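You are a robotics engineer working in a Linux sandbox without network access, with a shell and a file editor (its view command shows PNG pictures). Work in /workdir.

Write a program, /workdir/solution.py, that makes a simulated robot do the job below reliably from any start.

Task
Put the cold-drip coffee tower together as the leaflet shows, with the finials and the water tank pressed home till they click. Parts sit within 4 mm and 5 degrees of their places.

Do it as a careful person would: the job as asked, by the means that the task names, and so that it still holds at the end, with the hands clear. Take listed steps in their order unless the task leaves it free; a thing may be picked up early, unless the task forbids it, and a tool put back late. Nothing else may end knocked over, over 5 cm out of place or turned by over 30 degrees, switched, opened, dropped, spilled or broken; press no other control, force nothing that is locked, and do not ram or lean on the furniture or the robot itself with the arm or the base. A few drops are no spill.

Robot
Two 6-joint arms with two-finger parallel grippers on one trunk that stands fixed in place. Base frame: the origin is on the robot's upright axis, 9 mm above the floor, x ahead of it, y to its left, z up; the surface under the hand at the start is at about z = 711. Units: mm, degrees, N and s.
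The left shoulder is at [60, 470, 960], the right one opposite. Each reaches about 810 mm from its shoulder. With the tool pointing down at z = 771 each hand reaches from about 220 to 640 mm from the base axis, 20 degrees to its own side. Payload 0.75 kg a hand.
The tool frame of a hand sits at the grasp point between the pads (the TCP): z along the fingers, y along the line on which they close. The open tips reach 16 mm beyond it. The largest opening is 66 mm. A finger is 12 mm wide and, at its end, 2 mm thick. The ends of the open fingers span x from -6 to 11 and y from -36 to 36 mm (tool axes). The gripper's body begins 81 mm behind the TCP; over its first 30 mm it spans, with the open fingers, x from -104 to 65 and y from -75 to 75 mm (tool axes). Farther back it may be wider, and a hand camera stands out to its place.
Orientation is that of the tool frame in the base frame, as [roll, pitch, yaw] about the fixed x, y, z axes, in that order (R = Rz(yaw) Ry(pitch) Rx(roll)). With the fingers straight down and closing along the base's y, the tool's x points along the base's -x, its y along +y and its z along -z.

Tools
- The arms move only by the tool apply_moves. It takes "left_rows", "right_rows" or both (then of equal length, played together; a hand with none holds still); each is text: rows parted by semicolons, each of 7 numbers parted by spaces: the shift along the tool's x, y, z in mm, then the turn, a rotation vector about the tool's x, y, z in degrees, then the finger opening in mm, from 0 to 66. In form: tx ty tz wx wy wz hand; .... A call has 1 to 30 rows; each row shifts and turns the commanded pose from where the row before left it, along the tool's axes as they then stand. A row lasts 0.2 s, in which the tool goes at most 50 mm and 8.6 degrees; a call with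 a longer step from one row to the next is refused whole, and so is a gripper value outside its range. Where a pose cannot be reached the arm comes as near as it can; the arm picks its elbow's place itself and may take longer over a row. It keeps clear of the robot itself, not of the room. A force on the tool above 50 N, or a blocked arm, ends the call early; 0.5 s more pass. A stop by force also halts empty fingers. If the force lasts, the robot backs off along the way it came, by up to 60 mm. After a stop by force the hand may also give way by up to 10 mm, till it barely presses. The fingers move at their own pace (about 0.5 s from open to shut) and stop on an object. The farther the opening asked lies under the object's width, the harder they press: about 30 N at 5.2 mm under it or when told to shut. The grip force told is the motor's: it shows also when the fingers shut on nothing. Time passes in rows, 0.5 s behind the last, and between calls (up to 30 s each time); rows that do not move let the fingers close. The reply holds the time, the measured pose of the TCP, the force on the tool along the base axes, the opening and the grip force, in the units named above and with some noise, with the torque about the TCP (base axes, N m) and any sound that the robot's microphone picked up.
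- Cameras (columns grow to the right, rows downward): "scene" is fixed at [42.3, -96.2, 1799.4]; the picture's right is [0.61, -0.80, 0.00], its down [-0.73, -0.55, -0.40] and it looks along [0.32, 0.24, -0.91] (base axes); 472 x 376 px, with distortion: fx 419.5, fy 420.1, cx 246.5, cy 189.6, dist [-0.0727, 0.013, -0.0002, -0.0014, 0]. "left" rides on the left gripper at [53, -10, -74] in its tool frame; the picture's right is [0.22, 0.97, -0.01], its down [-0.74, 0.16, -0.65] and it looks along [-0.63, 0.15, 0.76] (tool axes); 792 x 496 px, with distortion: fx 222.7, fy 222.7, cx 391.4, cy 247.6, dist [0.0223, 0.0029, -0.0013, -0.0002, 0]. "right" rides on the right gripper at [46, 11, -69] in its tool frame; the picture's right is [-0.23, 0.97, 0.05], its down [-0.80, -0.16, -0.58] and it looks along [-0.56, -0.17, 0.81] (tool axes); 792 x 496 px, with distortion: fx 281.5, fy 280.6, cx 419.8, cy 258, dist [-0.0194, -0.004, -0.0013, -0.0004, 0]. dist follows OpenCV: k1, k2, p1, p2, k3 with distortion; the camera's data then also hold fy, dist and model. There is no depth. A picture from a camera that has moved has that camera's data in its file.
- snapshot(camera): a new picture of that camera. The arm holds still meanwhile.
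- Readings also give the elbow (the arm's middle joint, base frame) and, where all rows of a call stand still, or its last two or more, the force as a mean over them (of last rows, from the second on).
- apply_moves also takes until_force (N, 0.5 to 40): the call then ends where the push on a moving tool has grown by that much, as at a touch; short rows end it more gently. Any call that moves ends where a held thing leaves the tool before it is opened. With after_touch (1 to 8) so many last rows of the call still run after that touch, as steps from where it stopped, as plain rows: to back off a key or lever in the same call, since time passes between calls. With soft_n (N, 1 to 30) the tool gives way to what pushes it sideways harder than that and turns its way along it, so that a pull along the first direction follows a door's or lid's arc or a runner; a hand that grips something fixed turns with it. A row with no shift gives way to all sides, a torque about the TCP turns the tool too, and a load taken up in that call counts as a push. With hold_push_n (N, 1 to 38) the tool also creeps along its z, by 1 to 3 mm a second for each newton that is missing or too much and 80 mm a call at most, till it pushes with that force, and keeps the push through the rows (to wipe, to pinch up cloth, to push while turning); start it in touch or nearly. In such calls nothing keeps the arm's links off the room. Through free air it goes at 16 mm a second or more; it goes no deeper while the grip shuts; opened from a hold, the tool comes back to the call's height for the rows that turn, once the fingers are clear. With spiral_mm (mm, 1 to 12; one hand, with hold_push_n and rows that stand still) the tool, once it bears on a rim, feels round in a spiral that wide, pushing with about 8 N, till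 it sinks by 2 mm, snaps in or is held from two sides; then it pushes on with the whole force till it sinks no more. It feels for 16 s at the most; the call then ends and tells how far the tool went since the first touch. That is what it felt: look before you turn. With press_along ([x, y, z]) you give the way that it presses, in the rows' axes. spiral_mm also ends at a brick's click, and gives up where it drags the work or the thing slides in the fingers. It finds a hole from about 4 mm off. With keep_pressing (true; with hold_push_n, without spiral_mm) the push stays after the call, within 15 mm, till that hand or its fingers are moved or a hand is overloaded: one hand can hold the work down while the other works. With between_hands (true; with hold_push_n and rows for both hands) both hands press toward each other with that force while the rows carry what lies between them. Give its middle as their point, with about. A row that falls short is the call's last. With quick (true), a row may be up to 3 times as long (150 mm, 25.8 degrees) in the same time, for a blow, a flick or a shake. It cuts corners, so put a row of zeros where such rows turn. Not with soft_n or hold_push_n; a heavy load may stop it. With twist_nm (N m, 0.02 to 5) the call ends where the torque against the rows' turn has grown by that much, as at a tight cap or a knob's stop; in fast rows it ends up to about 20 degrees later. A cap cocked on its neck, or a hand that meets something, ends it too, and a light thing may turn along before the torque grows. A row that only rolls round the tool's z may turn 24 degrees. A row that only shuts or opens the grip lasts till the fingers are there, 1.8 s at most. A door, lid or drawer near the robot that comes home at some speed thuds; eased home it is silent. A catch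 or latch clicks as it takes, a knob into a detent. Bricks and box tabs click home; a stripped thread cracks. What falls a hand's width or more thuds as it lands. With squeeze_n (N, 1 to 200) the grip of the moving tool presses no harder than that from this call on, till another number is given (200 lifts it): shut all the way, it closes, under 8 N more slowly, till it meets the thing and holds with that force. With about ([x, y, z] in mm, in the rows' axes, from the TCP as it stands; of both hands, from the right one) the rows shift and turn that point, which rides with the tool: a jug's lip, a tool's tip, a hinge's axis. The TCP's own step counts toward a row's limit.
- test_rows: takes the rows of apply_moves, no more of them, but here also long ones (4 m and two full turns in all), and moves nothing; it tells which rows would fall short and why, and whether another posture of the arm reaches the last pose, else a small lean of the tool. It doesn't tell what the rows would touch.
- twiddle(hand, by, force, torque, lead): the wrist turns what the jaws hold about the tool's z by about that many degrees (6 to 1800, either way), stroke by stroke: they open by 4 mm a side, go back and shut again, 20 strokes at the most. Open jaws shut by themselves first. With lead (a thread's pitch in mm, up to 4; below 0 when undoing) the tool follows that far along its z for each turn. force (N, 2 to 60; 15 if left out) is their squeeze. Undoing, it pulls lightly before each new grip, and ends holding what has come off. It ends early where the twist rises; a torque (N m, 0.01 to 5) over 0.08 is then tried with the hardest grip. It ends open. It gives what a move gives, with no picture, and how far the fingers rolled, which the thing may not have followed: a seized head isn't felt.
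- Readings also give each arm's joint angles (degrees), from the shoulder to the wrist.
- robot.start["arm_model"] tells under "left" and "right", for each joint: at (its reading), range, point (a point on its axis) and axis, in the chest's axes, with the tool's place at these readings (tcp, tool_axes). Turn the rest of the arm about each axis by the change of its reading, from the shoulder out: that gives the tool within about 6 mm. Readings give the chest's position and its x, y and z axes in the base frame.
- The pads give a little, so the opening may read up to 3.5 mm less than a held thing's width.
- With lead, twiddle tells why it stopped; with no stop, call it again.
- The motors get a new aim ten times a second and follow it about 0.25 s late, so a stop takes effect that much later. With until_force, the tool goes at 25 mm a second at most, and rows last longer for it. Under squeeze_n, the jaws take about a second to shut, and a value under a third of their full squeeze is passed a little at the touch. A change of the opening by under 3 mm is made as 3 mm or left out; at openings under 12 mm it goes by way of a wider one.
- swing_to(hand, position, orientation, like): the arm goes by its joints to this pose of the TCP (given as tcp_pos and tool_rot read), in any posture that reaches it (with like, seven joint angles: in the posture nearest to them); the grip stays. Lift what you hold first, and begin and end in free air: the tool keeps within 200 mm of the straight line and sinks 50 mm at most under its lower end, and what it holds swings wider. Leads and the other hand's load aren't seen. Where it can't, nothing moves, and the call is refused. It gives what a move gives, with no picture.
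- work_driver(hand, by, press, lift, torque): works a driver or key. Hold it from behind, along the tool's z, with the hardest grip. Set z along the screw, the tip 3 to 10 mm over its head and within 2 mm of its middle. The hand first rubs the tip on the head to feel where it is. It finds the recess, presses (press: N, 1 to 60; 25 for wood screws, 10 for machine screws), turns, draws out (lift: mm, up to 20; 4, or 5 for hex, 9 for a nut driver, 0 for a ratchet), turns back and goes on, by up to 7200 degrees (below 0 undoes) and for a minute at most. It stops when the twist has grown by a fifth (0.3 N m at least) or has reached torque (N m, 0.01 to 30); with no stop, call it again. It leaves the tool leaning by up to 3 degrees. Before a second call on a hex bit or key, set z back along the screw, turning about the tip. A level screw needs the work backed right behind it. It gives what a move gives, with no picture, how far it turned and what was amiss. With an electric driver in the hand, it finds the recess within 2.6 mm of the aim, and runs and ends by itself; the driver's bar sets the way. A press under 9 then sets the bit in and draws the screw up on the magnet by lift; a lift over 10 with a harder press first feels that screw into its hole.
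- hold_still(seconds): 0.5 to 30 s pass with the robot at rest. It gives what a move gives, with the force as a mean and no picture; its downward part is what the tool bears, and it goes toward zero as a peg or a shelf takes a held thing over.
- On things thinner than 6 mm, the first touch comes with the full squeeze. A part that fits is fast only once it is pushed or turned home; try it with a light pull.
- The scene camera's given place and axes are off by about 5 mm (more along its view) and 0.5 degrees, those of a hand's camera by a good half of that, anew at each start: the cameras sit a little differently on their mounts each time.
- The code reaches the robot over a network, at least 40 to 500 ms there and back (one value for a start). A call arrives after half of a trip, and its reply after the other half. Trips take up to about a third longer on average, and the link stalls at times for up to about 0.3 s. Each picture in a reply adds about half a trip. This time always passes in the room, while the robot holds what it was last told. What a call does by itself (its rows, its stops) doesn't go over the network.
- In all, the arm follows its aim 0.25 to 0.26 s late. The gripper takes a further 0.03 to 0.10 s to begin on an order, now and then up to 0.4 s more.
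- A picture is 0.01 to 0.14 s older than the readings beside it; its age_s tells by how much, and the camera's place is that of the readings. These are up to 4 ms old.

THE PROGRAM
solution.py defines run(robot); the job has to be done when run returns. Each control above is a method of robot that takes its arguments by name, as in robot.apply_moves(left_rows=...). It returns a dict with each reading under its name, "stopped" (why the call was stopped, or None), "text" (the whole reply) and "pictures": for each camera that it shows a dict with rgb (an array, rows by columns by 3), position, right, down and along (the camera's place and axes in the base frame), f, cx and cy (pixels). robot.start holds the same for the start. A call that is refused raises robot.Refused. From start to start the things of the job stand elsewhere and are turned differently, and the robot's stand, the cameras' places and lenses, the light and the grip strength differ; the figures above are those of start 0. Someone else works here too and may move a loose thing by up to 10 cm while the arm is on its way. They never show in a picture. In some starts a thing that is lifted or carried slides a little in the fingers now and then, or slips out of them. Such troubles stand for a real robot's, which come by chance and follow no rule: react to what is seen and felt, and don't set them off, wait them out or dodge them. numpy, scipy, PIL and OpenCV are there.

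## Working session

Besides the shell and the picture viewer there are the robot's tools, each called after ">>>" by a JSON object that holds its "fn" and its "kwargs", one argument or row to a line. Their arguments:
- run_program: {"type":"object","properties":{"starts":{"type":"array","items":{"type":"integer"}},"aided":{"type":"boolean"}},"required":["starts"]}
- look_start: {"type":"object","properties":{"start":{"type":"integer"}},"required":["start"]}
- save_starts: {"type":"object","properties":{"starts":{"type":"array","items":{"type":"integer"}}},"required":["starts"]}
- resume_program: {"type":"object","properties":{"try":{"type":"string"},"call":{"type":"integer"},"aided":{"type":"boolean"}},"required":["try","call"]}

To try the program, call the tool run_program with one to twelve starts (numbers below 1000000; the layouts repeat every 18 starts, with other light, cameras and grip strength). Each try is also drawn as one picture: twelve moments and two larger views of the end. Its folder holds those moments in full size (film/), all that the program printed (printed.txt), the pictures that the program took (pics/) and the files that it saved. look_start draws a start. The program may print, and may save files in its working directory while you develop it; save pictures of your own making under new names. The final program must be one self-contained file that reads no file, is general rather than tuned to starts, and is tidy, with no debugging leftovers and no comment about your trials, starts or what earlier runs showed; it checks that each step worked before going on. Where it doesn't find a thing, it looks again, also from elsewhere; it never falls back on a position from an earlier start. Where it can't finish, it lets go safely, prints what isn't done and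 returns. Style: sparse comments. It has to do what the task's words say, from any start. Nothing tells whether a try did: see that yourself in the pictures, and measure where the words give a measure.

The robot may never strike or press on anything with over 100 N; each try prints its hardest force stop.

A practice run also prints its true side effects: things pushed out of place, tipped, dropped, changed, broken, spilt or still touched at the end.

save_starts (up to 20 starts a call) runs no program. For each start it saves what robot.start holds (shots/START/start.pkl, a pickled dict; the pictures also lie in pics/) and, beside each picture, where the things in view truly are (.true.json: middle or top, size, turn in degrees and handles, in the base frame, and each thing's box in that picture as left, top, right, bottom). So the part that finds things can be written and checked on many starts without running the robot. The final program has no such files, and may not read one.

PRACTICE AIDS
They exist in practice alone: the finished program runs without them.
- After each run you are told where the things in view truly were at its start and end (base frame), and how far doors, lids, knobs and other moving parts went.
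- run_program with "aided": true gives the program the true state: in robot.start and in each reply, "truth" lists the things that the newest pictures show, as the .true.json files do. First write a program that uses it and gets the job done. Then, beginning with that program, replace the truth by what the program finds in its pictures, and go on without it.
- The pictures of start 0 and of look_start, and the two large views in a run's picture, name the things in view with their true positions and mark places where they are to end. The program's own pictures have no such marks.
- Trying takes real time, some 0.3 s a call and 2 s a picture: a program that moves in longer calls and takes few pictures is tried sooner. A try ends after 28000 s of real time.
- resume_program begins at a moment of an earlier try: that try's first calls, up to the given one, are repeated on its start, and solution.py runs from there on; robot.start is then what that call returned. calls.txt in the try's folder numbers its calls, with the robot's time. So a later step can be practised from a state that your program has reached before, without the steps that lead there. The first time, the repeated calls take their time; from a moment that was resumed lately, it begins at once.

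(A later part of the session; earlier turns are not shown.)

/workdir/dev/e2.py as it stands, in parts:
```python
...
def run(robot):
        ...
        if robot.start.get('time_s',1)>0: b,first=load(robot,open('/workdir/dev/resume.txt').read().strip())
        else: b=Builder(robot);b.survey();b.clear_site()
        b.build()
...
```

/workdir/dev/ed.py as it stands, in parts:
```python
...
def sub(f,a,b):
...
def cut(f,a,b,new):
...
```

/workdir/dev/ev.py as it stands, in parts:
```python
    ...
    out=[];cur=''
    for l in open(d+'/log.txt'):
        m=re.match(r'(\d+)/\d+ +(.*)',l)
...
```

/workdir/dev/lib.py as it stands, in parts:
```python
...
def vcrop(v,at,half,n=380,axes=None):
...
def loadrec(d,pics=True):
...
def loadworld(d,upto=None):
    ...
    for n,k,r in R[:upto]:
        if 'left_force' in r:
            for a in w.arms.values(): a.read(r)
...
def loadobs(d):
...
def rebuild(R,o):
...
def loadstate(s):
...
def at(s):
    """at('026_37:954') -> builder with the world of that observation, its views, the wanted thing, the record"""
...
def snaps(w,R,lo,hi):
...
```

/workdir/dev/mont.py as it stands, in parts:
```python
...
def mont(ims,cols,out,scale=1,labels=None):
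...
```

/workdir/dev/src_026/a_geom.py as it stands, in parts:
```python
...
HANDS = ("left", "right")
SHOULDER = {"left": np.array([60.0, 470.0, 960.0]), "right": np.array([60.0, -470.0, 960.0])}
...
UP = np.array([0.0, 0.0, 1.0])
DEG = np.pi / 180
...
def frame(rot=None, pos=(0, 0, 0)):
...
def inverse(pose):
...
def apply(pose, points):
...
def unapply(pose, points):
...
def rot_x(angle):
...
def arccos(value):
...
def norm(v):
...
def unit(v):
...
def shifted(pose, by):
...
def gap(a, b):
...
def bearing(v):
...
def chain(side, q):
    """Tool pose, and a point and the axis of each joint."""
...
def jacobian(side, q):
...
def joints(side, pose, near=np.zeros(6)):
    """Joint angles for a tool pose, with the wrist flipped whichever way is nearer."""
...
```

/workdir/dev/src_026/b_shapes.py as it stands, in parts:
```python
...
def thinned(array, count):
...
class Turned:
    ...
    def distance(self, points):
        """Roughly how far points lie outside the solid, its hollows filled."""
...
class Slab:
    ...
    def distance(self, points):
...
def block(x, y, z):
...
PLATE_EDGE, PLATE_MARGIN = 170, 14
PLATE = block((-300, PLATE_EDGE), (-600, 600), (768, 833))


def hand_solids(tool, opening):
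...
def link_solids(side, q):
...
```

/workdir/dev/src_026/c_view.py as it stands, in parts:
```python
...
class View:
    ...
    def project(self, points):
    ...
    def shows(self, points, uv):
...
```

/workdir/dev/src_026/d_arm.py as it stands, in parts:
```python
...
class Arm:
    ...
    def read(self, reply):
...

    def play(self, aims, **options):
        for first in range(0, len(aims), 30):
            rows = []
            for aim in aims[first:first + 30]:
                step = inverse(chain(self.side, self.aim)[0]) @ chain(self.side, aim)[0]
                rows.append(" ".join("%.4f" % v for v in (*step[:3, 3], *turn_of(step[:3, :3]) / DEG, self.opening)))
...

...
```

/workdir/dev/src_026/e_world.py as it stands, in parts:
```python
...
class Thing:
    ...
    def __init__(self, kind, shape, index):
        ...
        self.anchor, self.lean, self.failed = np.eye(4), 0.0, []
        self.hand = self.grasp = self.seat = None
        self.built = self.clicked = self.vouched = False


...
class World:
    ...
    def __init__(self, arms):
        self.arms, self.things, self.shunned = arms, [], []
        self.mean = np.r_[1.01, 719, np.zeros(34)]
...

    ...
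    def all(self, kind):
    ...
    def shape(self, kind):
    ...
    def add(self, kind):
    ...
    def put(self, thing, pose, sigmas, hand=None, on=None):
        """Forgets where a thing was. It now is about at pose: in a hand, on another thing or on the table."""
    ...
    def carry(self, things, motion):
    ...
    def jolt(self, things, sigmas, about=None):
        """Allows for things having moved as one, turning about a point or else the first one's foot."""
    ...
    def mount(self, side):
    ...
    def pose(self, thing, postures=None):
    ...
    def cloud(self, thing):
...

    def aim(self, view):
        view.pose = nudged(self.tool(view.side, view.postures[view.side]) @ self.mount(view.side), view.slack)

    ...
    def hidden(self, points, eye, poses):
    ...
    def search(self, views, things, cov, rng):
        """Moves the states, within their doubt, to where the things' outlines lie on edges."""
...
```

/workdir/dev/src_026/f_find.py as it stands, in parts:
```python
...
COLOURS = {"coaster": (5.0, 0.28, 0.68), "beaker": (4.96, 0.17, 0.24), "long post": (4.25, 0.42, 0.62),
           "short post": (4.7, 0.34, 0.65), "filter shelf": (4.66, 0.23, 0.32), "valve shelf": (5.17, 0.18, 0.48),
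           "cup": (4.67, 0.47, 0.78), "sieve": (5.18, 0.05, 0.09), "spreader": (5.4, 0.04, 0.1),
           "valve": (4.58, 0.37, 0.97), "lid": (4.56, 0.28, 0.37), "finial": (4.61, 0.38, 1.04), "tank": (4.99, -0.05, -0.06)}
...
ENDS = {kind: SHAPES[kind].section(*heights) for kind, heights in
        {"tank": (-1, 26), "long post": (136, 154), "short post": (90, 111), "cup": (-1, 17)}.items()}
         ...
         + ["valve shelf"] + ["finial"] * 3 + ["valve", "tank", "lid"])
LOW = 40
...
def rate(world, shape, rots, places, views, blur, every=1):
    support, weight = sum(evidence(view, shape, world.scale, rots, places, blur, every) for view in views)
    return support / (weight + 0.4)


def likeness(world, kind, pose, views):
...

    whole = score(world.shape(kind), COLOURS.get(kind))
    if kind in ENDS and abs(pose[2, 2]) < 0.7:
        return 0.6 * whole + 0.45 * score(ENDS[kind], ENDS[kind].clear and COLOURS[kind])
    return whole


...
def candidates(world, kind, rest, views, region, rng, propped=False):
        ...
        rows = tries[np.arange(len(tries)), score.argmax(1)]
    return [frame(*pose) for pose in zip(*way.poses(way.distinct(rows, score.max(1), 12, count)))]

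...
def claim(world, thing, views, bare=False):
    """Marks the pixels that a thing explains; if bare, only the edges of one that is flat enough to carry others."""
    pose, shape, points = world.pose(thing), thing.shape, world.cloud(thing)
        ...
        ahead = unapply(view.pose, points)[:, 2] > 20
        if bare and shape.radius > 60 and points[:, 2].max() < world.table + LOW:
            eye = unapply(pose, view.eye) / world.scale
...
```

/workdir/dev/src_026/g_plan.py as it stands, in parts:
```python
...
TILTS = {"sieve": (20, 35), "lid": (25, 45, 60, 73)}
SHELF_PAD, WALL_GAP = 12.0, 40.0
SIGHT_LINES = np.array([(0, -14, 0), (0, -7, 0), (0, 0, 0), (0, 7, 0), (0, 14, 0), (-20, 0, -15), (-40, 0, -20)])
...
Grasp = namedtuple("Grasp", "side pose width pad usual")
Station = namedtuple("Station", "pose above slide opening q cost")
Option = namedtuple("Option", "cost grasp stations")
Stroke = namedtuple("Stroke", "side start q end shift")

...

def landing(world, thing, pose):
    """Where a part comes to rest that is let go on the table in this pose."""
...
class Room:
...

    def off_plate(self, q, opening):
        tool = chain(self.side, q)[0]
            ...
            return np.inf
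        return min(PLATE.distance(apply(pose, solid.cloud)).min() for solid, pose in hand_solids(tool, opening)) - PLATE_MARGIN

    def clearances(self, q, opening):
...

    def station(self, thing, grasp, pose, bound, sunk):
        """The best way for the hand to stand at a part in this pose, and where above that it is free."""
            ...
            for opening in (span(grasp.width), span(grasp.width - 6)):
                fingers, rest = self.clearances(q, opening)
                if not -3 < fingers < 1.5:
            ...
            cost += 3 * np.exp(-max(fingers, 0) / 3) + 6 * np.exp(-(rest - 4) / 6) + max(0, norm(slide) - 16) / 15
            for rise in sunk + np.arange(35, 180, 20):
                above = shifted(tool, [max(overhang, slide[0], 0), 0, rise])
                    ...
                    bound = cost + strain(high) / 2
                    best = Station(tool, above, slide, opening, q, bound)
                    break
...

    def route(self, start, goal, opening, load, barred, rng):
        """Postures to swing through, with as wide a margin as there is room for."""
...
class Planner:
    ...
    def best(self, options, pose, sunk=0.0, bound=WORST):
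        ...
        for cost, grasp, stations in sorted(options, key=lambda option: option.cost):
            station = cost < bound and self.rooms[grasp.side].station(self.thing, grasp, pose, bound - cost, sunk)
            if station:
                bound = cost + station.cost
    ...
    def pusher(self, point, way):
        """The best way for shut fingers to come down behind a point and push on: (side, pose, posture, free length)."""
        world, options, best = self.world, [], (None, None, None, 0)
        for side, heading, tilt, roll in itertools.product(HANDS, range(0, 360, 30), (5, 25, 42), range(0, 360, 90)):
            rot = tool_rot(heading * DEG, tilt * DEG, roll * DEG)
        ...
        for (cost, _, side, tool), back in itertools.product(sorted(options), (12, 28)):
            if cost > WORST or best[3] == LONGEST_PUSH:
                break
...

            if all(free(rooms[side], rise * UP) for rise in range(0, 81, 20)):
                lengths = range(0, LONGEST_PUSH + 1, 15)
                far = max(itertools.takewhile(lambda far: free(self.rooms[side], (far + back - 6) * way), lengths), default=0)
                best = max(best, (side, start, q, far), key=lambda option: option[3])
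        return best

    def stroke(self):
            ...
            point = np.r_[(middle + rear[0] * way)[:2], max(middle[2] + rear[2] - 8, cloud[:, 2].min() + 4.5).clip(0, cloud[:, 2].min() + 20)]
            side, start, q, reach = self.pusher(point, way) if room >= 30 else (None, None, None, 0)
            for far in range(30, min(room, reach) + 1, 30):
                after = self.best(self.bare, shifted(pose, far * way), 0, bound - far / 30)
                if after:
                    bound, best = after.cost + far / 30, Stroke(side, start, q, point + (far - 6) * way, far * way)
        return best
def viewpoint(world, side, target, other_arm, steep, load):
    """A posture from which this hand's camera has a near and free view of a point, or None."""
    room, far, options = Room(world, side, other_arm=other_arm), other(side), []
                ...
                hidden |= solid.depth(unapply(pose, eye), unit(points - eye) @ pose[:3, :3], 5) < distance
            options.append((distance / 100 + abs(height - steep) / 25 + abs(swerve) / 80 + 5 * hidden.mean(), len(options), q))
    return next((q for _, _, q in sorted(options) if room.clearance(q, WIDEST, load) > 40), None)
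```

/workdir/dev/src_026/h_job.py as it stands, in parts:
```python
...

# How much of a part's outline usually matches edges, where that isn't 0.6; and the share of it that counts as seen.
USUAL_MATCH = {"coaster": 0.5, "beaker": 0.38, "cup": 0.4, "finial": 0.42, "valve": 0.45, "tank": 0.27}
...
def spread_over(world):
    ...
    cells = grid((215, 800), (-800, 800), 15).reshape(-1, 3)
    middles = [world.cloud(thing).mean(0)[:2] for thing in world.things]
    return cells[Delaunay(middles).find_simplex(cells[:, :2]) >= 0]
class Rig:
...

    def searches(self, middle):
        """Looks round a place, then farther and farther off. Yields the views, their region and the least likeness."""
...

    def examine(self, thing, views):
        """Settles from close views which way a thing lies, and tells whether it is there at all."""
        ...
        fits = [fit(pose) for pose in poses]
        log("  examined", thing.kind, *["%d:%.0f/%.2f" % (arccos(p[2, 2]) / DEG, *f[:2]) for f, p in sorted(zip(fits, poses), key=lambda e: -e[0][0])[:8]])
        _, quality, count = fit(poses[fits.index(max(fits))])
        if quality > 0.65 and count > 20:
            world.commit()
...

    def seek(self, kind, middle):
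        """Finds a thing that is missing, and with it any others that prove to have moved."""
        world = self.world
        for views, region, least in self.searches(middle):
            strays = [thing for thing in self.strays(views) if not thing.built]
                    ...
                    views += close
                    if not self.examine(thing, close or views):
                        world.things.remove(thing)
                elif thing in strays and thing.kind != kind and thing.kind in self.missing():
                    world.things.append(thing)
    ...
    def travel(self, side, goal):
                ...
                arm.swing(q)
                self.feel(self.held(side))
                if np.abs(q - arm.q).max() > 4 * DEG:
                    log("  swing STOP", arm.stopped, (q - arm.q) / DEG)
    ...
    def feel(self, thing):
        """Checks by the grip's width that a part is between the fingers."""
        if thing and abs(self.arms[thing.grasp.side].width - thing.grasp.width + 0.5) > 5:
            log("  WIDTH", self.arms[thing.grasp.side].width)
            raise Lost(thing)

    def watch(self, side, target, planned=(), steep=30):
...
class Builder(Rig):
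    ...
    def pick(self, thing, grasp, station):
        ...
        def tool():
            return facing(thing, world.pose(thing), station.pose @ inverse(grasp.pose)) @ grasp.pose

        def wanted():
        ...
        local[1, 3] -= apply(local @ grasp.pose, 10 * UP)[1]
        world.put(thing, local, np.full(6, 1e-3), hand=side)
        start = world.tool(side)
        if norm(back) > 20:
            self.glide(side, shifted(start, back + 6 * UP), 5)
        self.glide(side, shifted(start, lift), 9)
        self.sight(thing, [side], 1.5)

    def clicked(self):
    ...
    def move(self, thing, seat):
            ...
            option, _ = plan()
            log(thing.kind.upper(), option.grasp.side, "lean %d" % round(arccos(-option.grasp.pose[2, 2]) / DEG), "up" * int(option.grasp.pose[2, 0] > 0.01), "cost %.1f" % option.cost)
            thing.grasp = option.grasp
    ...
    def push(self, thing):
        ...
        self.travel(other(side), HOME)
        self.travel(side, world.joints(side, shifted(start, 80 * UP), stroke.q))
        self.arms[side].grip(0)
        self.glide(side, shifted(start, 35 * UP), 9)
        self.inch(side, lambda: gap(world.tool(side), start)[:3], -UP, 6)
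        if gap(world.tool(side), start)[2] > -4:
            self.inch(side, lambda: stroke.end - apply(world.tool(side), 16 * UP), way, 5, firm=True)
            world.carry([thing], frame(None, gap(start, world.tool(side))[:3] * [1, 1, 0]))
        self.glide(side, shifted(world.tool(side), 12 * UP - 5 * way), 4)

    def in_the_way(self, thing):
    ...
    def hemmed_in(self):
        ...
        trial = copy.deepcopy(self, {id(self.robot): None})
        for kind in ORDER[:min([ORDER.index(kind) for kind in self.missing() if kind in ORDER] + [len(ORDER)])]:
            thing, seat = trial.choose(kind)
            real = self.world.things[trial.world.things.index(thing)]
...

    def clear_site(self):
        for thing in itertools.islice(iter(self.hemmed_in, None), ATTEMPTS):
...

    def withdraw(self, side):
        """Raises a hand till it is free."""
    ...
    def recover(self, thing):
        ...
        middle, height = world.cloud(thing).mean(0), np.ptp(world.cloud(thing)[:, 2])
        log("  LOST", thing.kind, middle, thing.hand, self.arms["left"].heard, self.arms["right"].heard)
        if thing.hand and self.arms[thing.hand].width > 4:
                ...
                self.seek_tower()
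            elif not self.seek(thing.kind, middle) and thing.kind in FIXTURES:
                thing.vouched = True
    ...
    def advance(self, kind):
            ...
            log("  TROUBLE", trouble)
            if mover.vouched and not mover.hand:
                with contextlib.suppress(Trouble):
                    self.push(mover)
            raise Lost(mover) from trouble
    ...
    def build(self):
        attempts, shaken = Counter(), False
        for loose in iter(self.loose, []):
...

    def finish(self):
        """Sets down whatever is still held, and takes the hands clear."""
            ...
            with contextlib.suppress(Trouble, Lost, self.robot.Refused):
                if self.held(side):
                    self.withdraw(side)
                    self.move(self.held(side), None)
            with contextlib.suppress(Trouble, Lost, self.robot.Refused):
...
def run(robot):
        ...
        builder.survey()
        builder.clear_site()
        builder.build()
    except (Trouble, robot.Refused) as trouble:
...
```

```bash
cd /workdir; export OMP_NUM_THREADS=1 OPENBLAS_NUM_THREADS=1; cat > /tmp/a.py <<'E'
exec(open('/workdir/dev/lib.py').read())
b,V,t,R=at('026_44:1080');w=b.world;w.things.remove(t)
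V=snaps(w,R,985,1072);p=np.array([628,177,738.]);ims=[];lab=[]
for v in sorted(V,key=lambda v:norm(v.eye-p)/v.focal[0]):
    if v.shows(p[None],v.project(p[None]))[0] and len(ims)<4: ims.append(vcrop(v,p,70,300)[0]);lab.append('%d %s %.2f'%(v.n,v.side,v.focal[0]/norm(v.eye-p)))
mont(ims,4,'v/a.png',1,lab);print(len(V))
claim_all(w,V,True)
for rest,pr in ways_to_rest(w,'valve',True):
  for reg in (b.region,((590,660),(140,210))):
    C=candidates(w,'valve',rest,V,reg,b.rng,pr)
    print(round(rest[0]/DEG),pr,[(c[:2,3].round().tolist(),round(float(likeness(w,'valve',c,V)),2)) for c in C[:3]])
E
python3 /tmp/a.py
```

```text
24
0 False [([624.0, 175.0], 0.23), ([195.0, -586.0], 0.08), ([640.0, 180.0], 0.17)]
0 False [([624.0, 175.0], 0.23), ([640.0, 180.0], 0.16), ([622.0, 162.0], 0.11)]
90 False [([149.0, -458.0], 0.22), ([151.0, -470.0], 0.21), ([153.0, -487.0], 0.17)]
90 False [([638.0, 181.0], 0.12), ([680.0, 196.0], 0.12), ([627.0, 166.0], 0.1)]
60 False [([683.0, 523.0], 0.17), ([693.0, 539.0], 0.16), ([165.0, -470.0], 0.08)]
60 False [([676.0, 199.0], 0.17), ([677.0, 166.0], 0.13), ([678.0, 174.0], 0.1)]
180 False [([664.0, 187.0], 0.19), ([194.0, -570.0], 0.08), ([186.0, -549.0], 0.07)]
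180 False [([663.0, 186.0], 0.19), ([639.0, 180.0], 0.1), ([635.0, 146.0], 0.05)]
0 True [([663.0, 168.0], 0.24), ([337.0, 38.0], 0.07), ([369.0, 343.0], 0.08)]
0 True [([657.0, 172.0], 0.28), ([628.0, 157.0], 0.18), ([653.0, 162.0], 0.03)]
90 True [([414.0, 212.0], 0.16), ([416.0, 180.0], 0.15), ([628.0, 178.0], 0.15)]
90 True [([614.0, 177.0], 0.12), ([626.0, 161.0], 0.16), ([662.0, 152.0], 0.11)]
60 True [([657.0, 187.0], 0.27), ([673.0, 188.0], 0.28), ([413.0, 206.0], 0.16)]
60 True [([666.0, 173.0], 0.26), ([619.0, 168.0], 0.2), ([672.0, 177.0], 0.21)]
180 True [([624.0, 172.0], 0.2), ([297.0, -33.0], 0.13), ([451.0, 228.0], 0.14)]
180 True [([630.0, 183.0], 0.13), ([659.0, 188.0], 0.18), ([639.0, 161.0], 0.1)]
```

View /workdir/v/a.png

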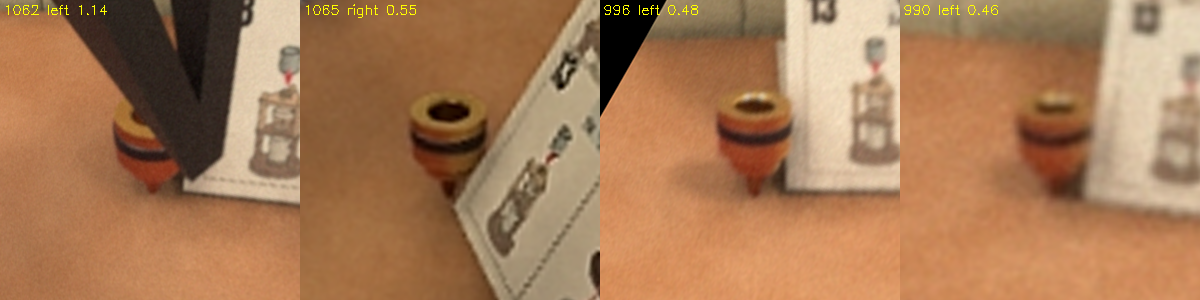

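```bash
cd /workdir; export OMP_NUM_THREADS=1 OPENBLAS_NUM_THREADS=1; cat > /tmp/a.py <<'E'
exec(open('/workdir/dev/lib.py').read())
def ds(q,side='right'):
    q=np.radians(q);T,pts,_=chain(side,q);P=np.vstack([apply(p,s.cloud) for s,p in hand_solids(T,66)])
    L=link_solids(side,q);f=block((-1,1),(-1,1),(-130,0))
    return 'foot %.0f upper %.0f'%(np.hypot(norm((P-SHOULDER[side])[:,:2]),(P[:,2]-960).clip(0)).min(),L[0][0].distance(unapply(L[0][1],P)).min())
for q in ([-57.6,-73.4,147.8,16.1,98.5,-56],[-99.6,-35,145.1,23.1,91.7,-143.4],[68.9,-58.7,148.2,11,89.9,65.9],[65.6,-51.7,154.1,18.7,76,45.1],[-37.2,-53.3,143.6,-8,86.3,-1.5],[26.3,-42.7,153,-10.1,75.1,119.5],[0,-35,115,0,85,0]): print(ds(q))
R=loadrec('runs/026_start44',False)
for n in range(1081,1087):
    nm,k,r=R[n]
    if 'left_force' in r: print(n,nm,r['right_joint angles'],r['right_tcp_pos'])
import re
for d in sorted(glob.glob('runs/026_start*')):
    if not glob.glob(d+'/s0.pkl'): continue
    s=d.split('/')[1].replace('start','');R=loadrec(d,False);b0=loadstate(s+':0');B=snaps(b0.world,R,1,76);claim_all(b0.world,B,True)
    L=[l for l in open(d+'/log.txt') if 'examined' in l];O=[o for o in loadobs(d) if o['prior'] is None];seen=set()
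    for l,o in zip(L,O):
        if len(o['views'])>4: continue
        w,V,(t,)=rebuild(R,o);p=w.pose(t);key=(t.kind,*(p[:2,3]/40).round(),o['ok'])
        if key in seen: continue
        seen.add(key);w.things.remove(t);claim_all(w,V,True)
        print(s,o['n'],t.kind,w.cloud(t).mean(0)[:2].round(),o['ok'],re.search(r'\d+:\S+',l)[0],'now %.2f back %.2f like %.2f'%(rate(w,t.shape,p[None,:3,:3],p[None,:3,3],V,1.5)[0],rate(w,t.shape,p[None,:3,:3],p[None,:3,3],B,1.5)[0],likeness(w,t.kind,p,V)),(tone(w,t.shape,p,V)-COLOURS[t.kind]))
E
python3 /tmp/a.py
```

```text
foot 74 upper 22
foot 74 upper 24
foot 44 upper 2
foot 50 upper 10
foot 95 upper 53
foot 51 upper 10
foot 235 upper 176
1081 swing_to [2.2, -0.9, 0.0, 143.4, -58.3, 41.6, 119.9] [337.6, -572.1, 862.2]
1082 apply_moves [-13.7, -21.9, 0.0, 147.7, -37.7, 55.2, 71.3] [233.6, -615.6, 913.2]
1083 apply_moves [-30.2, -42.9, 0.0, 152.4, -17.2, 68.5, 21.9] [146.5, -583.9, 928.3]
1084 apply_moves [-37.1, -51.6, 0.0, 154.2, -8.5, 74.3, 1.3] [127.5, -556.5, 930.0]
1085 apply_moves [-37.1, -51.6, 0.0, 154.2, -8.5, 74.3, 1.3] [127.5, -556.5, 930.0]
1086 swing_to [-37.2, -53.2, 0.0, 143.5, -8.0, 86.4, -1.6] [128.7, -557.0, 988.6]
026_37 232 long post [463. 108.] True 0:138/0.98 now 0.66 back 0.01 like 0.59 [-0.27 -0.    0.1 ]
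026_37 470 sieve [345. 175.] True 0:135/0.99 now 0.65 back 0.08 like 0.63 [ 0.05  0.02 -0.07]
026_37 694 short post [322. 274.] True 89:118/0.98 now 0.63 back -0.01 like 0.47 [ 0.41 -0.13 -0.13]
026_37 954 finial [516.  41.] True 90:56/1.35 now 0.66 back -0.01 like 0.53 [-0.35 -0.02  0.23]
026_38 212 long post [659.  33.] False 90:41/0.64 now 0.52 back 0.03 like 0.15 [ 0.11 -0.32 -0.37]
026_38 284 long post [649.  44.] True 90:91/0.79 now 0.46 back 0.10 like 0.33 [ 0.28 -0.17 -0.15]
026_38 472 long post [657.  50.] False 90:53/0.65 now 0.37 back 0.05 like 0.35 [ 0.21 -0.06 -0.15]
026_38 706 long post [652.  26.] False 90:68/0.60 now 0.40 back 0.08 like 0.16 [ 0.21 -0.17 -0.24]
026_40 121 coaster [ 245. -219.] True 0:163/1.22 now 0.76 back -0.01 like 0.71 [-0.1   0.02  0.18]
026_40 331 long post [528. 275.] True 90:38/0.69 now 0.30 back 0.01 like 0.32 [ 0.56 -0.15 -0.16]
026_40 575 spreader [396. -31.] True 12:218/1.21 now 0.77 back -0.01 like 0.71 [-0.15  0.04  0.09]
026_40 793 valve shelf [ 410. -111.] True 0:591/1.37 now 0.81 back 0.00 like 0.75 [-0.18  0.02  0.12]
026_40 1051 valve [314. 576.] True 60:66/0.91 now 0.56 back 0.00 like 0.48 [ 0.14 -0.09  0.24]
026_44 108 coaster [ 466. -401.] True 0:81/1.24 now 0.71 back 0.00 like 0.64 [-0.23 -0.01  0.15]
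026_44 298 long post [460. 245.] True 0:57/1.03 now 0.60 back 0.04 like 0.56 [0.05 0.04 0.16]
026_44 531 spreader [ 451. -183.] True 0:239/1.19 now 0.76 back -0.05 like 0.66 [-0.15  0.04  0.16]
026_44 725 valve shelf [ 328. -288.] True 1:265/1.25 now 0.76 back 0.05 like 0.66 [-0.13  0.11  0.15]
026_44 1080 valve [ 366. -631.] False 66:14/0.48 now 0.17 back 0.05 like 0.07 [ 0.06 -0.31 -0.72]
026_47 142 beaker [418. 593.] True 88:319/1.02 now 0.66 back 0.02 like 0.64 [ 0.08 -0.06 -0.04]
026_47 339 filter shelf [ 385. -191.] True 0:597/1.39 now 0.81 back -0.03 like 0.70 [-0.31 -0.02  0.01]
026_47 578 short post [247. 242.] True 90:86/0.89 now 0.60 back -0.02 like 0.40 [ 0.06 -0.06  0.15]
026_47 869 finial [348. -19.] True 90:40/1.09 now 0.57 back -0.01 like 0.38 [-0.54  0.05  0.1 ]
026_47 1028 finial [381. -22.] True 90:28/0.99 now 0.38 back 0.00 like 0.27 [-0.5   0.05  0.07]
026_47 1181 valve [663. 348.] True 0:87/0.97 now 0.65 back 0.07 like 0.53 [-0.38  0.01 -0.08]
026_47 1262 tank [595. 435.] True 90:100/1.06 now 0.29 back 0.02 like 0.32 [-0.07  0.07  0.05]
026_49 93 beaker [551. 243.] True 0:161/0.80 now 0.59 back 0.00 like 0.58 [-0.14  0.    0.03]
026_49 291 long post [432. 201.] False 98:46/0.61 now 0.44 back 0.00 like 0.29 [ 0.1  -0.12 -0.23]
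026_49 524 long post [439. 179.] False 86:19/0.45 now 0.39 back 0.06 like 0.24 [ 0.12 -0.11 -0.21]
026_49 530 long post [748. 540.] False 90:21/0.56 now 0.31 back 0.15 like 0.11 [-0.18 -0.35 -0.45]
026_50 194 long post [521.  71.] True 91:103/0.83 now 0.49 back 0.00 like 0.44 [ 0.16 -0.16 -0.26]
026_50 345 long post [478. 114.] True 90:100/0.76 now 0.47 back 0.00 like 0.38 [ 0.18 -0.16 -0.27]
026_50 396 long post [458. 139.] True 90:97/0.77 now 0.48 back 0.01 like 0.36 [ 0.22 -0.15 -0.25]
026_50 536 valve [158. 212.] False 180:9/0.49 now 0.16 back 0.11 like 0.13 [-0.3  -0.01 -0.28]
026_50 563 short post [412. 268.] True 90:31/0.69 now 0.25 back 0.12 like 0.15 [ 0.33 -0.13 -0.13]
026_50 577 cup [223. 201.] True 90:74/0.69 now 0.34 back -0.00 like 0.29 [ 0.01 -0.17 -0.24]
026_50 594 short post [ 161. -199.] False 90:23/0.60 now 0.27 back 0.15 like 0.20 [-0.46 -0.19 -0.45]
026_50 665 cup [499. 259.] True 90:88/0.89 now 0.32 back -0.01 like 0.31 [ 0.13 -0.18 -0.2 ]
026_50 738 sieve [533. 352.] True 0:86/1.04 now 0.60 back 0.05 like 0.58 [-0.07 -0.04 -0.04]
026_50 864 short post [382. 320.] False 75:26/0.64 now 0.32 back 0.00 like 0.32 [ 0.17 -0.11 -0.06]
026_50 931 short post [ 176. -512.] True 90:29/0.91 now 0.32 back 0.13 like 0.26 [-0.05 -0.17 -0.42]
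```

```bash
cd /workdir; export OMP_NUM_THREADS=1 OPENBLAS_NUM_THREADS=1; cat dev/ed.py; cat > /tmp/e.py <<'E'
exec(open('/workdir/dev/ed.py').read())
sub('b','''PLATE = block((-300, PLATE_EDGE), (-600, 600), (768, 833))
''','''PLATE = block((-300, PLATE_EDGE), (-600, 600), (768, 833))
BODY = [PLATE] + [block((x - 65, x + 65), (y - 65, y + 65), (833, z + 40)) for x, y, z in SHOULDER.values()]
''')
sub('d','''    def play(self, aims, **options):
        for first in range(0, len(aims), 30):
''','''    def play(self, aims, **options):
        aims = [q for a, b in zip([self.aim] + aims, aims)
                for q in np.linspace(a, b, int(norm(jacobian(self.side, a) @ (b - a) / LONGEST_ROW)) + 2)[1:]]
        for first in range(0, len(aims), 30):
''')
sub('a','''STILL = ''','''LONGEST_ROW = np.repeat([45, 8 * DEG], 3)
STILL = ''')
sub('g','''        return min(PLATE.distance(apply(pose, solid.cloud)).min() for solid, pose in hand_solids(tool, opening)) - PLATE_MARGIN
''','''        hand = np.vstack([apply(pose, solid.cloud) for solid, pose in hand_solids(tool, opening)])
        return min(solid.distance(hand).min() for solid in BODY) - PLATE_MARGIN
''')
s=open('/workdir/src/g_plan.py').read().replace('off_plate','off_body');open('/workdir/src/g_plan.py','w').write(s)
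sub('g','"pose above slide opening q cost"','"pose grip above slide opening q cost"')
sub('g','''def landing(''','''def skews(thing, grasp, pose):
    """Tool poses in a part's frame from which the closing fingers turn it into a grasp, with the angles."""
    middle = frame(None, apply(grasp.pose, grasp.pad * UP))
    turns = thing.kind in ROLLERS and abs(pose[2, 2]) < 0.4 and abs(grasp.pose[2, 1]) < 0.5
    return [(middle @ frame(rot_x(angle * DEG)) @ inverse(middle) @ grasp.pose, abs(angle)) for angle in (-18, 18, -36, 36) if turns]


def landing(''')
sub('g','''SHELF_PAD, WALL_GAP''','''ROLLERS = ("long post", "short post", "finial")
SHELF_PAD, WALL_GAP''')
cut('g','''    def station(self''','''                fingers, rest = self.clearances(q, opening)''','''    def station(self, thing, grasp, pose, bound, sunk, taking):
        """The best way for the hand to stand at a part in this pose, and where above that it is free."""
        world, side, best, options = self.world, self.side, None, []
        leeway = 2.0 if thing.hand == side else 0.0
        overhang = PLATE_EDGE + 30 - apply(pose, thing.shape.cloud * world.scale)[:, 0].min()
        for spin, (grip, skew) in itertools.product(spins(thing), [(grasp.pose, 0)] + skews(thing, grasp, pose) * taking):
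            tool = pose @ spin @ grip
            if abs(tool[2, 1]) < 0.55 and tool[2, 2] < 0.4:
                q = world.joints(side, tool, HOME / 2)
                options.append((strain(q) + 8 * tool[2, 1] ** 2 + skew / 4, len(options), tool, q, grip, grasp.width + skew / 3))
        for cost, _, tool, q, grip, girth in sorted(options):
            if cost >= bound:
                break
            for opening in (span(girth), span(girth - 6)):
''')
sub('g','Station(tool, above,','Station(tool, grip, above,')
sub('g','''            station = cost < bound and self.rooms[grasp.side].station(self.thing, grasp, pose, bound - cost, sunk)
''','''            taking = not (stations or self.thing.hand)
            station = cost < bound and self.rooms[grasp.side].station(self.thing, grasp, pose, bound - cost, sunk, taking)
''')
sub('g','(5, 25, 42)','(5, 25, 42, 56)')
sub('h','''station.pose @ inverse(grasp.pose)) @ grasp.pose
''','''station.pose @ inverse(station.grip)) @ station.grip
''')
sub('h','''        world.put(thing, local, np.full(6, 1e-3), hand=side)
''','''        world.put(thing, local, np.full(6, 1e-3), hand=side)
        world.jolt([thing], gap(inverse(grasp.pose), inverse(station.grip)) * [0, 0, 0, 0.5, 0.5, 0.5], grasp.pad * UP)
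''')
sub('h','''"cost %.1f" % option.cost)''','''"cost %.1f" % option.cost, "skew %d" % (norm(gap(option.grasp.pose, option.stations[0].grip)[3:]) / DEG))''')
cut('h','''        self.inch(side, lambda: gap(world.tool(side), start)[:3], -UP, 6)
''','''            world.carry([thing], frame(None, gap(start''','''        end = stroke.end
        if not self.inch(side, lambda: gap(world.tool(side), start)[:3], -UP, 6):
            self.glide(side, shifted(world.tool(side), 2 * UP), 4)
            end = end + gap(start, world.tool(side))[2] * UP
        if end[2] < stroke.end[2] + 7:
            for _ in range(3):
                self.inch(side, lambda: end - apply(world.tool(side), 16 * UP), way, 5, firm=True)
''')
sub('f','''        if bare and shape.radius > 60 and points[:, 2].max() < world.table + LOW:''','''        if bare and shape.radius > 60:''')
sub('f','only the edges of one that is flat enough to carry others','only the edges of one that is broad enough to back others')
sub('f','''    support, weight = sum(evidence(view, shape, world.scale, rots, places, blur, every) for view in views)
''','''    support, weight = sum((evidence(view, shape, world.scale, rots, places, blur, every) for view in views),
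                          np.zeros((2, len(places))))
''')
sub('f','''    whole = score(world.shape(kind), COLOURS.get(kind))
    if kind in ENDS and abs(pose[2, 2]) < 0.7:
        return 0.6 * whole + 0.45 * score(ENDS[kind], ENDS[kind].clear and COLOURS[kind])
    return whole
''','''    whole, middle = score(world.shape(kind), COLOURS.get(kind)), apply(pose, world.shape(kind).middle)
    if kind in ENDS and abs(pose[2, 2]) < 0.7:
        whole = 0.6 * whole + 0.45 * score(ENDS[kind], ENDS[kind].clear and COLOURS[kind])
    return whole * max(0.5, 0.8 ** sum(name == kind and norm(place - middle) < 30 for name, place in world.doubted))
''')
sub('f','''    return [frame(*pose) for pose in zip(*way.poses(way.distinct(rows, score.max(1), 12, count)))]''','''    inside = (rows[:, :2] == rows[:, :2].clip(*np.transpose(region))).all(1)
    return [frame(*pose) for pose in zip(*way.poses(way.distinct(rows, score.max(1) * inside, 12, count)))]''')
sub('e','''self.arms, self.things, self.shunned = arms, [], []''','''self.arms, self.things, self.shunned, self.doubted = arms, [], [], []''')
sub('e','''        self.hand = self.grasp = self.seat = None''','''        self.hand = self.grasp = self.seat = self.felt_at = None''')
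cut('h','''    def searches(self, middle):''','''    def examine(''','''    def searches(self, track):
        """Looks along a track, then farther and farther off. Yields the views, their region and the least likeness."""
        views, track = [], np.reshape(track, (-1, 3))[:, :2].clip(*np.transpose(self.region))
        spots = np.vstack([thinned(track, int(norm(track[-1] - track[0]) / 150) + 1),
                           grid((280, 660), np.add(self.region[1], 110), 170).reshape(-1, 3)[:, :2]])
        off, done = cKDTree(track).query(spots)[0], -1
        for near, reach, rim, least in SEARCHES:
            for spot in spots[(off > done) & (off <= near)]:
                views += self.looks_at(np.r_[spot, self.world.table], 60)
            box, done = np.c_[track.min(0) - reach, track.max(0) + reach], near
            yield views, box.clip(*np.add(self.region, np.outer(rim, [1, -1])).T[..., None]), least

''')
sub('h','''# How much of a part's''','''# Stages of a search: how far off to look, how far off to expect the thing, how far inside the mat, least likeness.
SEARCHES = ([(1, 150, (20, 40), 0.26), (190, 300, (20, 40), 0.22)] + [(190, 300, (20, 40), 0.18)] * 2
            + [(1500, 1500, (20, 40), 0.16)] * 3 + [(1500, 1500, (0, 0), 0.1)] * 3)

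# How much of a part's''')
sub('h','quality > 0.65 and count > 20','quality > 0.55 and count > 20')
sub('h','''    def seek(self, kind, middle):''','''    def seek(self, kind, track):''')
sub('h','''in self.searches(middle):''','''in self.searches(track):''')
sub('h','''                    if not self.examine(thing, close or views):
''','''                    if not self.examine(thing, close or views):
                        world.doubted.append((thing.kind, world.middle(thing)))
''')
sub('e','''    def aim(self, view):''','''    def middle(self, thing):
        return apply(self.pose(thing), thing.shape.middle * self.scale)

    def aim(self, view):''')
s=open('/workdir/src/h_job.py').read().replace('world.cloud(thing).mean(0)','world.middle(thing)');open('/workdir/src/h_job.py','w').write(s)
sub('h','''        if thing and abs(self.arms[thing.grasp.side].width - thing.grasp.width + 0.5) > 5:
            log("  WIDTH", self.arms[thing.grasp.side].width)
            raise Lost(thing)
''','''        if abs(self.arms[thing.grasp.side].width - thing.grasp.width + 0.5) > 5:
            log("  WIDTH", self.arms[thing.grasp.side].width)
            raise Lost(thing)
        thing.felt_at = self.world.middle(thing)
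''')
sub('h','''                self.feel(self.held(side))
''','''                if self.held(side):
                    self.feel(self.held(side))
''')
sub('h','''        log("  LOST", thing.kind''','''        track = np.linspace(middle, thing.felt_at if thing.hand else middle, 12)
        log("  LOST", thing.kind''')
sub('h','''not self.seek(thing.kind, middle) and''','''not self.seek(thing.kind, track) and''')
sub('h','''            if mover.vouched and not mover.hand:
''','''            if mover.vouched and not mover.hand:
                self.world.doubted.append((mover.kind, self.world.middle(mover)))
''')
sub('g','''            options.append((distance / 100 + abs(height - steep) / 25 + abs(swerve) / 80 + 5 * hidden.mean(), len(options), q))
''','''            stale = norm(eye - (world.tool(side) @ world.mount(side))[:3, 3]) < 50
            cost = distance / 100 + abs(height - steep) / 25 + abs(swerve) / 80 + 5 * hidden.mean() + 2 * stale
            options.append((cost, len(options), q))
''')
sub('g','has a near and free view of a point','has a near, free and fresh view of a point')
E
python3 /tmp/e.py; cat > /tmp/a.py <<'E'
exec(open('/workdir/dev/lib.py').read())
for s in ('026_37:954','026_38:450','026_49:291','026_47:869','026_47:1028','026_50:194','026_50:345','026_50:864'):
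    b,V,t,R=at(s);w=b.world;t0=time.time()
    P=Planner(w,t,b.mat);o=P.best(P.bare,w.pose(t))
    print(s,t.kind,o and (round(o.cost,1),o.grasp.side,round(arccos(-o.grasp.pose[2,2])/DEG),round(norm(gap(o.grasp.pose,o.stations[0].grip)[3:])/DEG)),'%.1f s'%(time.time()-t0))
    if not o: k=P.stroke();print('  ',k and (k.side,k.shift),'%.1f s'%(time.time()-t0))
E
python3 /tmp/a.py
```

```text
def P(f): return f if '/' in f else __import__('glob').glob('/workdir/src/%s_*.py'%f)[0]
def sub(f,a,b):
    f=P(f);s=open(f).read();assert s.count(a)==1,(f,a,s.count(a));open(f,'w').write(s.replace(a,b))
def cut(f,a,b,new):
    f=P(f);s=open(f).read();i=s.index(a);j=s.index(b,i) if b else len(s);open(f,'w').write(s[:i]+new+s[j:])
026_37:954 finial None 1.0 s
   None 5.5 s
026_38:450 long post None 0.8 s
   ('left', array([-16.49, -57.69,   0.  ])) 2.7 s
026_49:291 long post (np.float64(15.9), 'left', 70, 0) 4.9 s
026_47:869 finial None 3.1 s
   ('right', array([ 28.14, -10.4 ,   0.  ])) 22.2 s
026_47:1028 finial (np.float64(17.0), 'right', 120, 18) 2.6 s
026_50:194 long post (np.float64(11.4), 'left', 90, 0) 0.7 s
026_50:345 long post (np.float64(8.6), 'left', 70, 0) 0.6 s
026_50:864 short post (np.float64(1.9), 'left', 50, 0) 0.3 s
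```

```bash
cd /workdir; export OMP_NUM_THREADS=1 OPENBLAS_NUM_THREADS=1; cat > /tmp/a.py <<'E'
exec(open('/workdir/dev/lib.py').read())
b,V,t,R=at('026_37:954');w=b.world;P=Planner(w,t,b.mat);pose=w.pose(t);out=[]
for o in P.bare:
    g=o.grasp
    for spin,(grip,sk) in itertools.product(spins(t),[(g.pose,0)]+skews(t,g,pose)):
        T=pose@spin@grip
        if abs(T[2,1])<.55 and T[2,2]<.4:
            q=w.joints(g.side,T,HOME/2);s=strain(q)
            if s<50:
                f,r=P.rooms[g.side].clearances(q,span(g.width+sk/3))
                up=[round(P.rooms[g.side].clearance(w.joints(g.side,shifted(T,h*UP),q),30)) for h in (35,95,175)]
                out.append((-min(f-.5,r-4),g.side,round(arccos(-T[2,2])/DEG),round(bearing(T[:3,2])/DEG),sk,round(s,1),round(f,1),round(r,1),up))
print(len(out))
for e in sorted(out)[:8]: print(*e[1:])
E
python3 /tmp/a.py
```

```text
231
left 39 -96 18 3.1 1.7 4.1 [3, 8, 16]
left 29 -96 18 3.3 1.7 3.2 [3, 3, 10]
left 32 -90 0 2.4 -1.2 6.5 [0, 5, 21]
left 32 -96 36 3.3 -1.5 7.1 [10, 8, 10]
left 29 -96 18 3.4 2.6 2.0 [3, 2, 14]
left 42 -91 36 2.5 -1.8 3.8 [13, 14, 13]
left 36 -76 18 1.7 -2.0 3.4 [-4, 1, 14]
left 32 -96 36 3.1 -2.7 7.1 [10, 8, 10]
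```

```bash
cd /workdir; export OMP_NUM_THREADS=1 OPENBLAS_NUM_THREADS=1; cat > /tmp/e.py <<'E'
exec(open('/workdir/dev/ed.py').read())
cut('g','''            for rise in sunk + np.arange(35, 180, 20):''','''    def route(self''','''            start = shifted(tool, [max(overhang, slide[0], 0), 0, sunk])
            extra, above = self.way_out(start, q, opening, (thing.shape, inverse(grasp.pose)), bound - cost, leeway)
            if cost + extra < bound:
                bound = cost + extra
                best = Station(tool, grip, above, slide, opening, q, bound)
        return best

''')
sub('g','''    def station(self''','''    def way_out(self, tool, q, opening, load, bound, leeway=0.0):
        """The cost of rising from a pose into free air, straight up or else backward, and where that ends."""
        for slant in (0, 0.8):
            for rise in range(35, 180, 20):
                above = shifted(tool, rise * (UP - slant * unit(tool[:3, 2] * [1, 1, 0])))
                high = self.world.joints(self.side, above, q)
                cost = strain(high) / 2 + 5 * slant
                if cost >= bound or min(self.clearances(high, opening)) + leeway < 4:
                    break
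                if self.clearance(high, opening, load) > 24:
                    return cost, above
        return np.inf, None

    def station(self''')
sub('g','"side start q end shift"','"side start above q end shift"')
sub('g','(side, pose, posture, free length)','(free length, side, pose, above, posture)')
sub('g','self.world, [], (None, None, None, 0)','self.world, [], (0,)')
sub('g','best[3] == LONGEST_PUSH','best[0] == LONGEST_PUSH')
sub('g','''            if all(free(rooms[side], rise * UP) for rise in range(0, 81, 20)):
''','''            if free(rooms[side], 0) and free(rooms[side], 20 * UP):
''')
sub('g','''                best = max(best, (side, start, q, far), key=lambda option: option[3])
''','''                above = rooms[side].way_out(start, q, 0, None, WORST)[1] if far > best[0] else None
                if above is not None:
                    best = far, side, start, above, q
''')
sub('g','''            side, start, q, reach = self.pusher(point, way) if room >= 30 else (None, None, None, 0)
''','''            reach, *pusher = self.pusher(point, way) if room >= 30 else (0,)
''')
sub('g','Stroke(side, start, q, point','Stroke(*pusher, point')
sub('g','range(30, min(room, reach) + 1, 30)','range(30, min(room, reach) + 1, 15)')
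sub('h','''        self.travel(side, world.joints(side, shifted(start, 80 * UP), stroke.q))
        self.arms[side].grip(0)
        self.glide(side, shifted(start, 35 * UP), 9)
''','''        self.arms[side].grip(0)
        self.travel(side, world.joints(side, stroke.above, stroke.q))
        self.glide(side, shifted(start, 25 * UP), 9)
''')
sub('h','''        self.glide(side, shifted(world.tool(side), 12 * UP - 5 * way), 4)
''','''        self.glide(side, shifted(start, 20 * UP), 6)
        self.glide(side, stroke.above, 9)
''')
sub('h','''            self.glide(side, shifted(start, back + 6 * UP), 5)
''','''            self.glide(side, shifted(start, back + 6 * UP), 5)
        elif norm(lift[:2]) > 25:
            self.glide(side, shifted(start, 22 * UP), 6)
''')
E
python3 /tmp/e.py; cat > dev/tr.py <<'E'
exec(open('/workdir/dev/lib.py').read())
for s in sys.argv[1:]:
    b,V,t,R=at(s);w=b.world;t0=time.time()
    P=Planner(w,t,b.mat);o=P.best(P.bare,w.pose(t))
    print(s,t.kind,o and (round(o.cost,1),o.grasp.side,round(arccos(-o.grasp.pose[2,2])/DEG),round(norm(gap(o.grasp.pose,o.stations[0].grip)[3:])/DEG)),'%.1f s'%(time.time()-t0))
    if not o: k=P.stroke();print('  ',k and (k.side,k.shift),'%.1f s'%(time.time()-t0))
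E
python3 dev/tr.py 026_37:954 026_38:450 026_47:869; cat dev/tq.py | cut -c1-240
```

```text
026_37:954 finial (np.float64(22.8), 'left', 50, 18) 1.0 s
026_38:450 long post None 0.8 s
   ('left', array([-16.49, -57.69,   0.  ])) 3.5 s
026_47:869 finial (np.float64(17.8), 'right', 130, 0) 2.9 s
"""tq.py state kind n : can parts lying at random places near things be planned?"""
exec(open("/workdir/dev/lib.py").read())
def random_pose(b,t,rng,rest,near):
    w=b.world;others=cKDTree(np.vstack([w.cloud(u) for u in w.things if u is not t]));W=Resting(w,t.shape,rest)
    def P(r): return frame(*[a[0] for a in W.poses(r[None])])
    def d(r): return -1 if overlaps_others(P(r)) else others.query(apply(P(r),t.shape.cloud*w.scale))[0].min()
    def overlaps_others(p):
        c=apply(p,t.shape.cloud*w.scale);return any(u.shape.distance(unapply(w.pose(u),c)/w.scale).min()<.5 for u in w.things if u is not t)
    while 1:
        r=np.r_[near+rng.normal(size=2)*70,rng.uniform(-3.14,3.14),0,0,0]
        if r[0]<220 or d(r)<2: continue
        step=np.r_[rot_z(r[2])[:2,1]*rng.choice([-2,2]),0,0,0,0]
        for _ in range(rng.integers(30)):
            if d(r+step)<0: break
            r=r+step
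        return P(r),d(r)
if __name__=='__main__':
  for a in sys.argv[2:]:
    s,kind=a.split('/');rng=np.random.default_rng(3);out=[];t0=time.time()
    for i in range(int(sys.argv[1])):
        b=loadstate(s);w=b.world;th,seat=b.choose(kind);rests=[r for r in th.shape.rests() if r[0]] or th.shape.rests()
        pose,d=random_pose(b,th,rng,rests[i%len(rests)],(w.pose(th)[:2,3]+w.pose(b.base)[:2,3])/2);settle(w,th,pose);txt='%d@%.0f'%(rests[i%len(rests)][0]/DEG,d)
        for k in range(5):
            try: o,via=Planner(w,th,b.mat).plan(b.seat_pose(seat),seat.depth,b.rng)
            except Trouble:
                st=hasattr(Planner,'stroke') and Planner(w,th,b.mat).stroke()
                if st: txt+=' PUSH%.0f'%norm(st.shift);settle(w,th,shifted(w.pose(th),st.shift));continue
                txt+=' NOPLAN%s'%w.cloud(th).mean(0)[:2].round();break
            txt+=' %s%d%s%s:%.0f'%(o.grasp.side[0],round(arccos(-o.grasp.pose[2,2])/DEG),'u'*int(o.grasp.pose[2,0]>.01),'' if o.grasp.usual else 'p' if o.grasp.width<10 else 'x',o.cost)
            if via is None: break
            settle(w,th,landing(w,th,via));txt+='>%d'%(arccos(via[2,2])/DEG)
        out.append(txt)
    print(a,'%.0fs'%(time.time()-t0),' | '.join(out),flush=True)
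```

```bash
cd /workdir; export OMP_NUM_THREADS=1 OPENBLAS_NUM_THREADS=1; (timeout 560 python3 dev/tq.py 8 026_37:15/finial "026_37:11/short post" 026_37:16/valve 026_37:17/tank 026_37:18/lid > /tmp/o1 2>&1 &  timeout 560 python3 dev/tq.py 8 026_47:15/finial "026_38:4/long post" 026_40:17/tank 026_40:18/lid 026_40:16/valve 026_40:7/sieve > /tmp/o2 2>&1; wait); cat /tmp/o1 /tmp/o2 | cut -c1-420 | grep -v '^ '
```

```text
026_37:15/finial 29s 180@174 r140:19>90 r80:8 | 90@106 r80:10 | 180@92 r130u:19>90 r70:8 | 90@48 r100:12 | 180@91 r130u:19>90 r70:8 | 90@99 r80:10 | 180@113 r130u:19>90 r70:8 | 90@129 r60:7
026_37:11/short post 41s 90@3 r130x:29>90 r60:4 | 90@12 l80p:12 | 90@27 l70:5 | 90@149 l140x:33>90 l60:6 | 90@7 l50u:7 | 90@87 l70:5 | 90@6 l110u:13 | 90@2 l80p:12
Traceback (most recent call last):
FileNotFoundError: [Errno 2] No such file or directory: '/workdir/runs/026_start37/s16.pkl'
026_47:15/finial 105s 180@105 r140:19>90 r70:8 | 90@10 r40u:23 | 180@56 r140:20>90 r70:8 | 90@3 PUSH90 r40u:15 | 180@26 r140:19>90 r70:8 | 90@40 PUSH90 r60:8 | 180@20 r130u:23>90 r60:7 | 90@52 r90:22
026_38:4/long post 47s 90@13 NOPLAN[725. -77.] | 90@38 r110u:13>90 r60:4 | 90@45 r110:13>90 r60:4 | 90@42 r50:7 | 90@16 r120u:19>90 r50:4 | 90@11 r80x:16>90 r60:4 | 90@16 l70p:23 | 90@31 l70p:17
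026_40:17/tank 25s 90@6 NOPLAN[626. 132.] | 180@118 l140:14>90 r60:1 | 54@2 l80:3 | 90@16 l50:2 | 180@2 l130u:14>90 r60:1 | 54@20 NOPLAN[646. 289.] | 90@41 NOPLAN[649. 314.] | 180@59 NOPLAN[673. 340.]
026_40:18/lid 129s 180@164 r140x:15>143 r110:11>73 l20:1 | 143@87 r130:16>73 l20:1 | 180@64 r140x:15>143 r110:11>73 l20:1 | 143@13 r170x:24>143 r110:11>73 l20:1 | 180@59 r140x:15>143 r110:11>73 l20:1 | 143@83 r150:15>143 r110:11>73 l20:1 | 180@81 r140x:15>143 r110:11>73 l20:1 | 143@94 r130:13>73 l20:1
026_40:16/valve 16s 90@80 l50:4 | 60@11 l20u:4 | 180@18 l140:18>90 l50:7 | 90@69 l50:4 | 60@2 l30:2 | 180@6 NOPLAN[557. 399.] | 90@1 l70u:15 | 60@2 l50:19
026_40:7/sieve 129s 111@3 r130u:16>111 l110u:19>111 r80:11>19 l0:2 | 111@20 l120p:23>111 l120p:19>111 r80:11>19 l0:2 | 111@28 l120u:18>111 l110u:19>111 r80:11>19 l0:2 | 111@2 l120p:27>111 l120p:19>111 r80:11>19 l0:2 | 111@29 l120p:24>111 l120p:19>111 r80:11>19 l0:2 | 111@1 l120p:25>111 l120p:19>111 r80:11>19 l0:2 | 111@44 r130:24>111 r100:15>35 l0:2 | 111@3 r130p:27>111 r100:11>35 l0:2
```

```bash
cd /workdir; export OMP_NUM_THREADS=1 OPENBLAS_NUM_THREADS=1; cat > /tmp/e.py <<'E'
exec(open('/workdir/dev/ed.py').read())
sub('h','''        for kind in ORDER[:min([ORDER.index(kind) for kind in self.missing() if kind in ORDER] + [len(ORDER)])]:
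''','''        for kind in itertools.takewhile(lambda kind: kind not in self.missing(), self.loose()):
''')
cut('h','''    def clear_site(self):''','''    def withdraw(''','')
cut('h','''        attempts, shaken = Counter(), False''','''    def finish(''','''        attempts, clearings, shaken = Counter(), ATTEMPTS, True
        for loose in iter(self.loose, []):
            try:
                idle = not any(map(self.held, HANDS))
                hemmed = shaken and idle and clearings and self.hemmed_in()
                if hemmed:
                    clearings -= 1
                    with contextlib.suppress(Trouble):
                        self.move(hemmed, None)
                        continue
                attempts[len(loose)] += 1
                if attempts[len(loose)] > ATTEMPTS:
                    raise Trouble("the %s does not go into its place" % loose[0])
                # Till the filter shelf is on, whatever falls can hit the beaker.
                if idle and "filter shelf" in loose[:4 if shaken else 1] and "beaker" not in loose:
                    self.inspect(*self.world.all("beaker"))
                shaken = False
                self.advance(self.loose()[0])
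            except Lost as lost:
                shaken = True
                self.recover(*lost.args)

''')
sub('h','''        builder.clear_site()
''','')
sub('/workdir/dev/e2.py',';b.clear_site()','')
E
python3 /tmp/e.py; cat dev/tp.py | cut -c1-200; ls /tmp/w*.pkl | wc -l
```

```text
exec(open("/workdir/dev/lib.py").read())
for s in sys.argv[1:]:
    b=loadstate(s) if '_' in s else pickle.load(open(f'/tmp/w{s}.pkl','rb'));w=b.world;out=[];t0=time.time()
    for t in w.things: t.shape=w.shape(t.kind);t.failed=[]
    for th in itertools.islice(iter(b.hemmed_in,None),4):
        o,via=Planner(w,th,b.mat).park();out.append('PARK %s %.0f'%(th.kind,o.cost));settle(w,th,via)
    for kind in ORDER:
        if all(t.built for t in w.all(kind)): out.append(kind+' MISSING');break
        th,seat=b.choose(kind);txt=kind[:2]+kind[-1]
        bl=b.in_the_way(th)
        if bl: o,via=Planner(w,bl,b.mat).park();out.append('BLOCK %s %.0f'%(bl.kind,o.cost));settle(w,bl,via)
        for k in range(3):
            try: o,via=Planner(w,th,b.mat).plan(b.seat_pose(seat),seat.depth,b.rng)
            except Trouble: txt+=' NOPLAN';break
            txt+=' %s%d%s:%.0f'%(o.grasp.side[0],round(arccos(-o.grasp.pose[2,2])/DEG),'u'*int(o.grasp.pose[2,0]>.01),o.cost)
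            if via is None: break
            settle(w,th,via);txt+='>'
        if '>' in txt or 'NO' in txt or o.cost>8 or kind=='tank': out.append(txt)
        w.put(th,b.seat_pose(seat),doubt(1,1,1,1),on=seat.host);th.built=True
    print(s,'%.0fs'%(time.time()-t0),w.pose(w.things[0])[:2,3].round(),' | '.join(out),flush=True)
12
```

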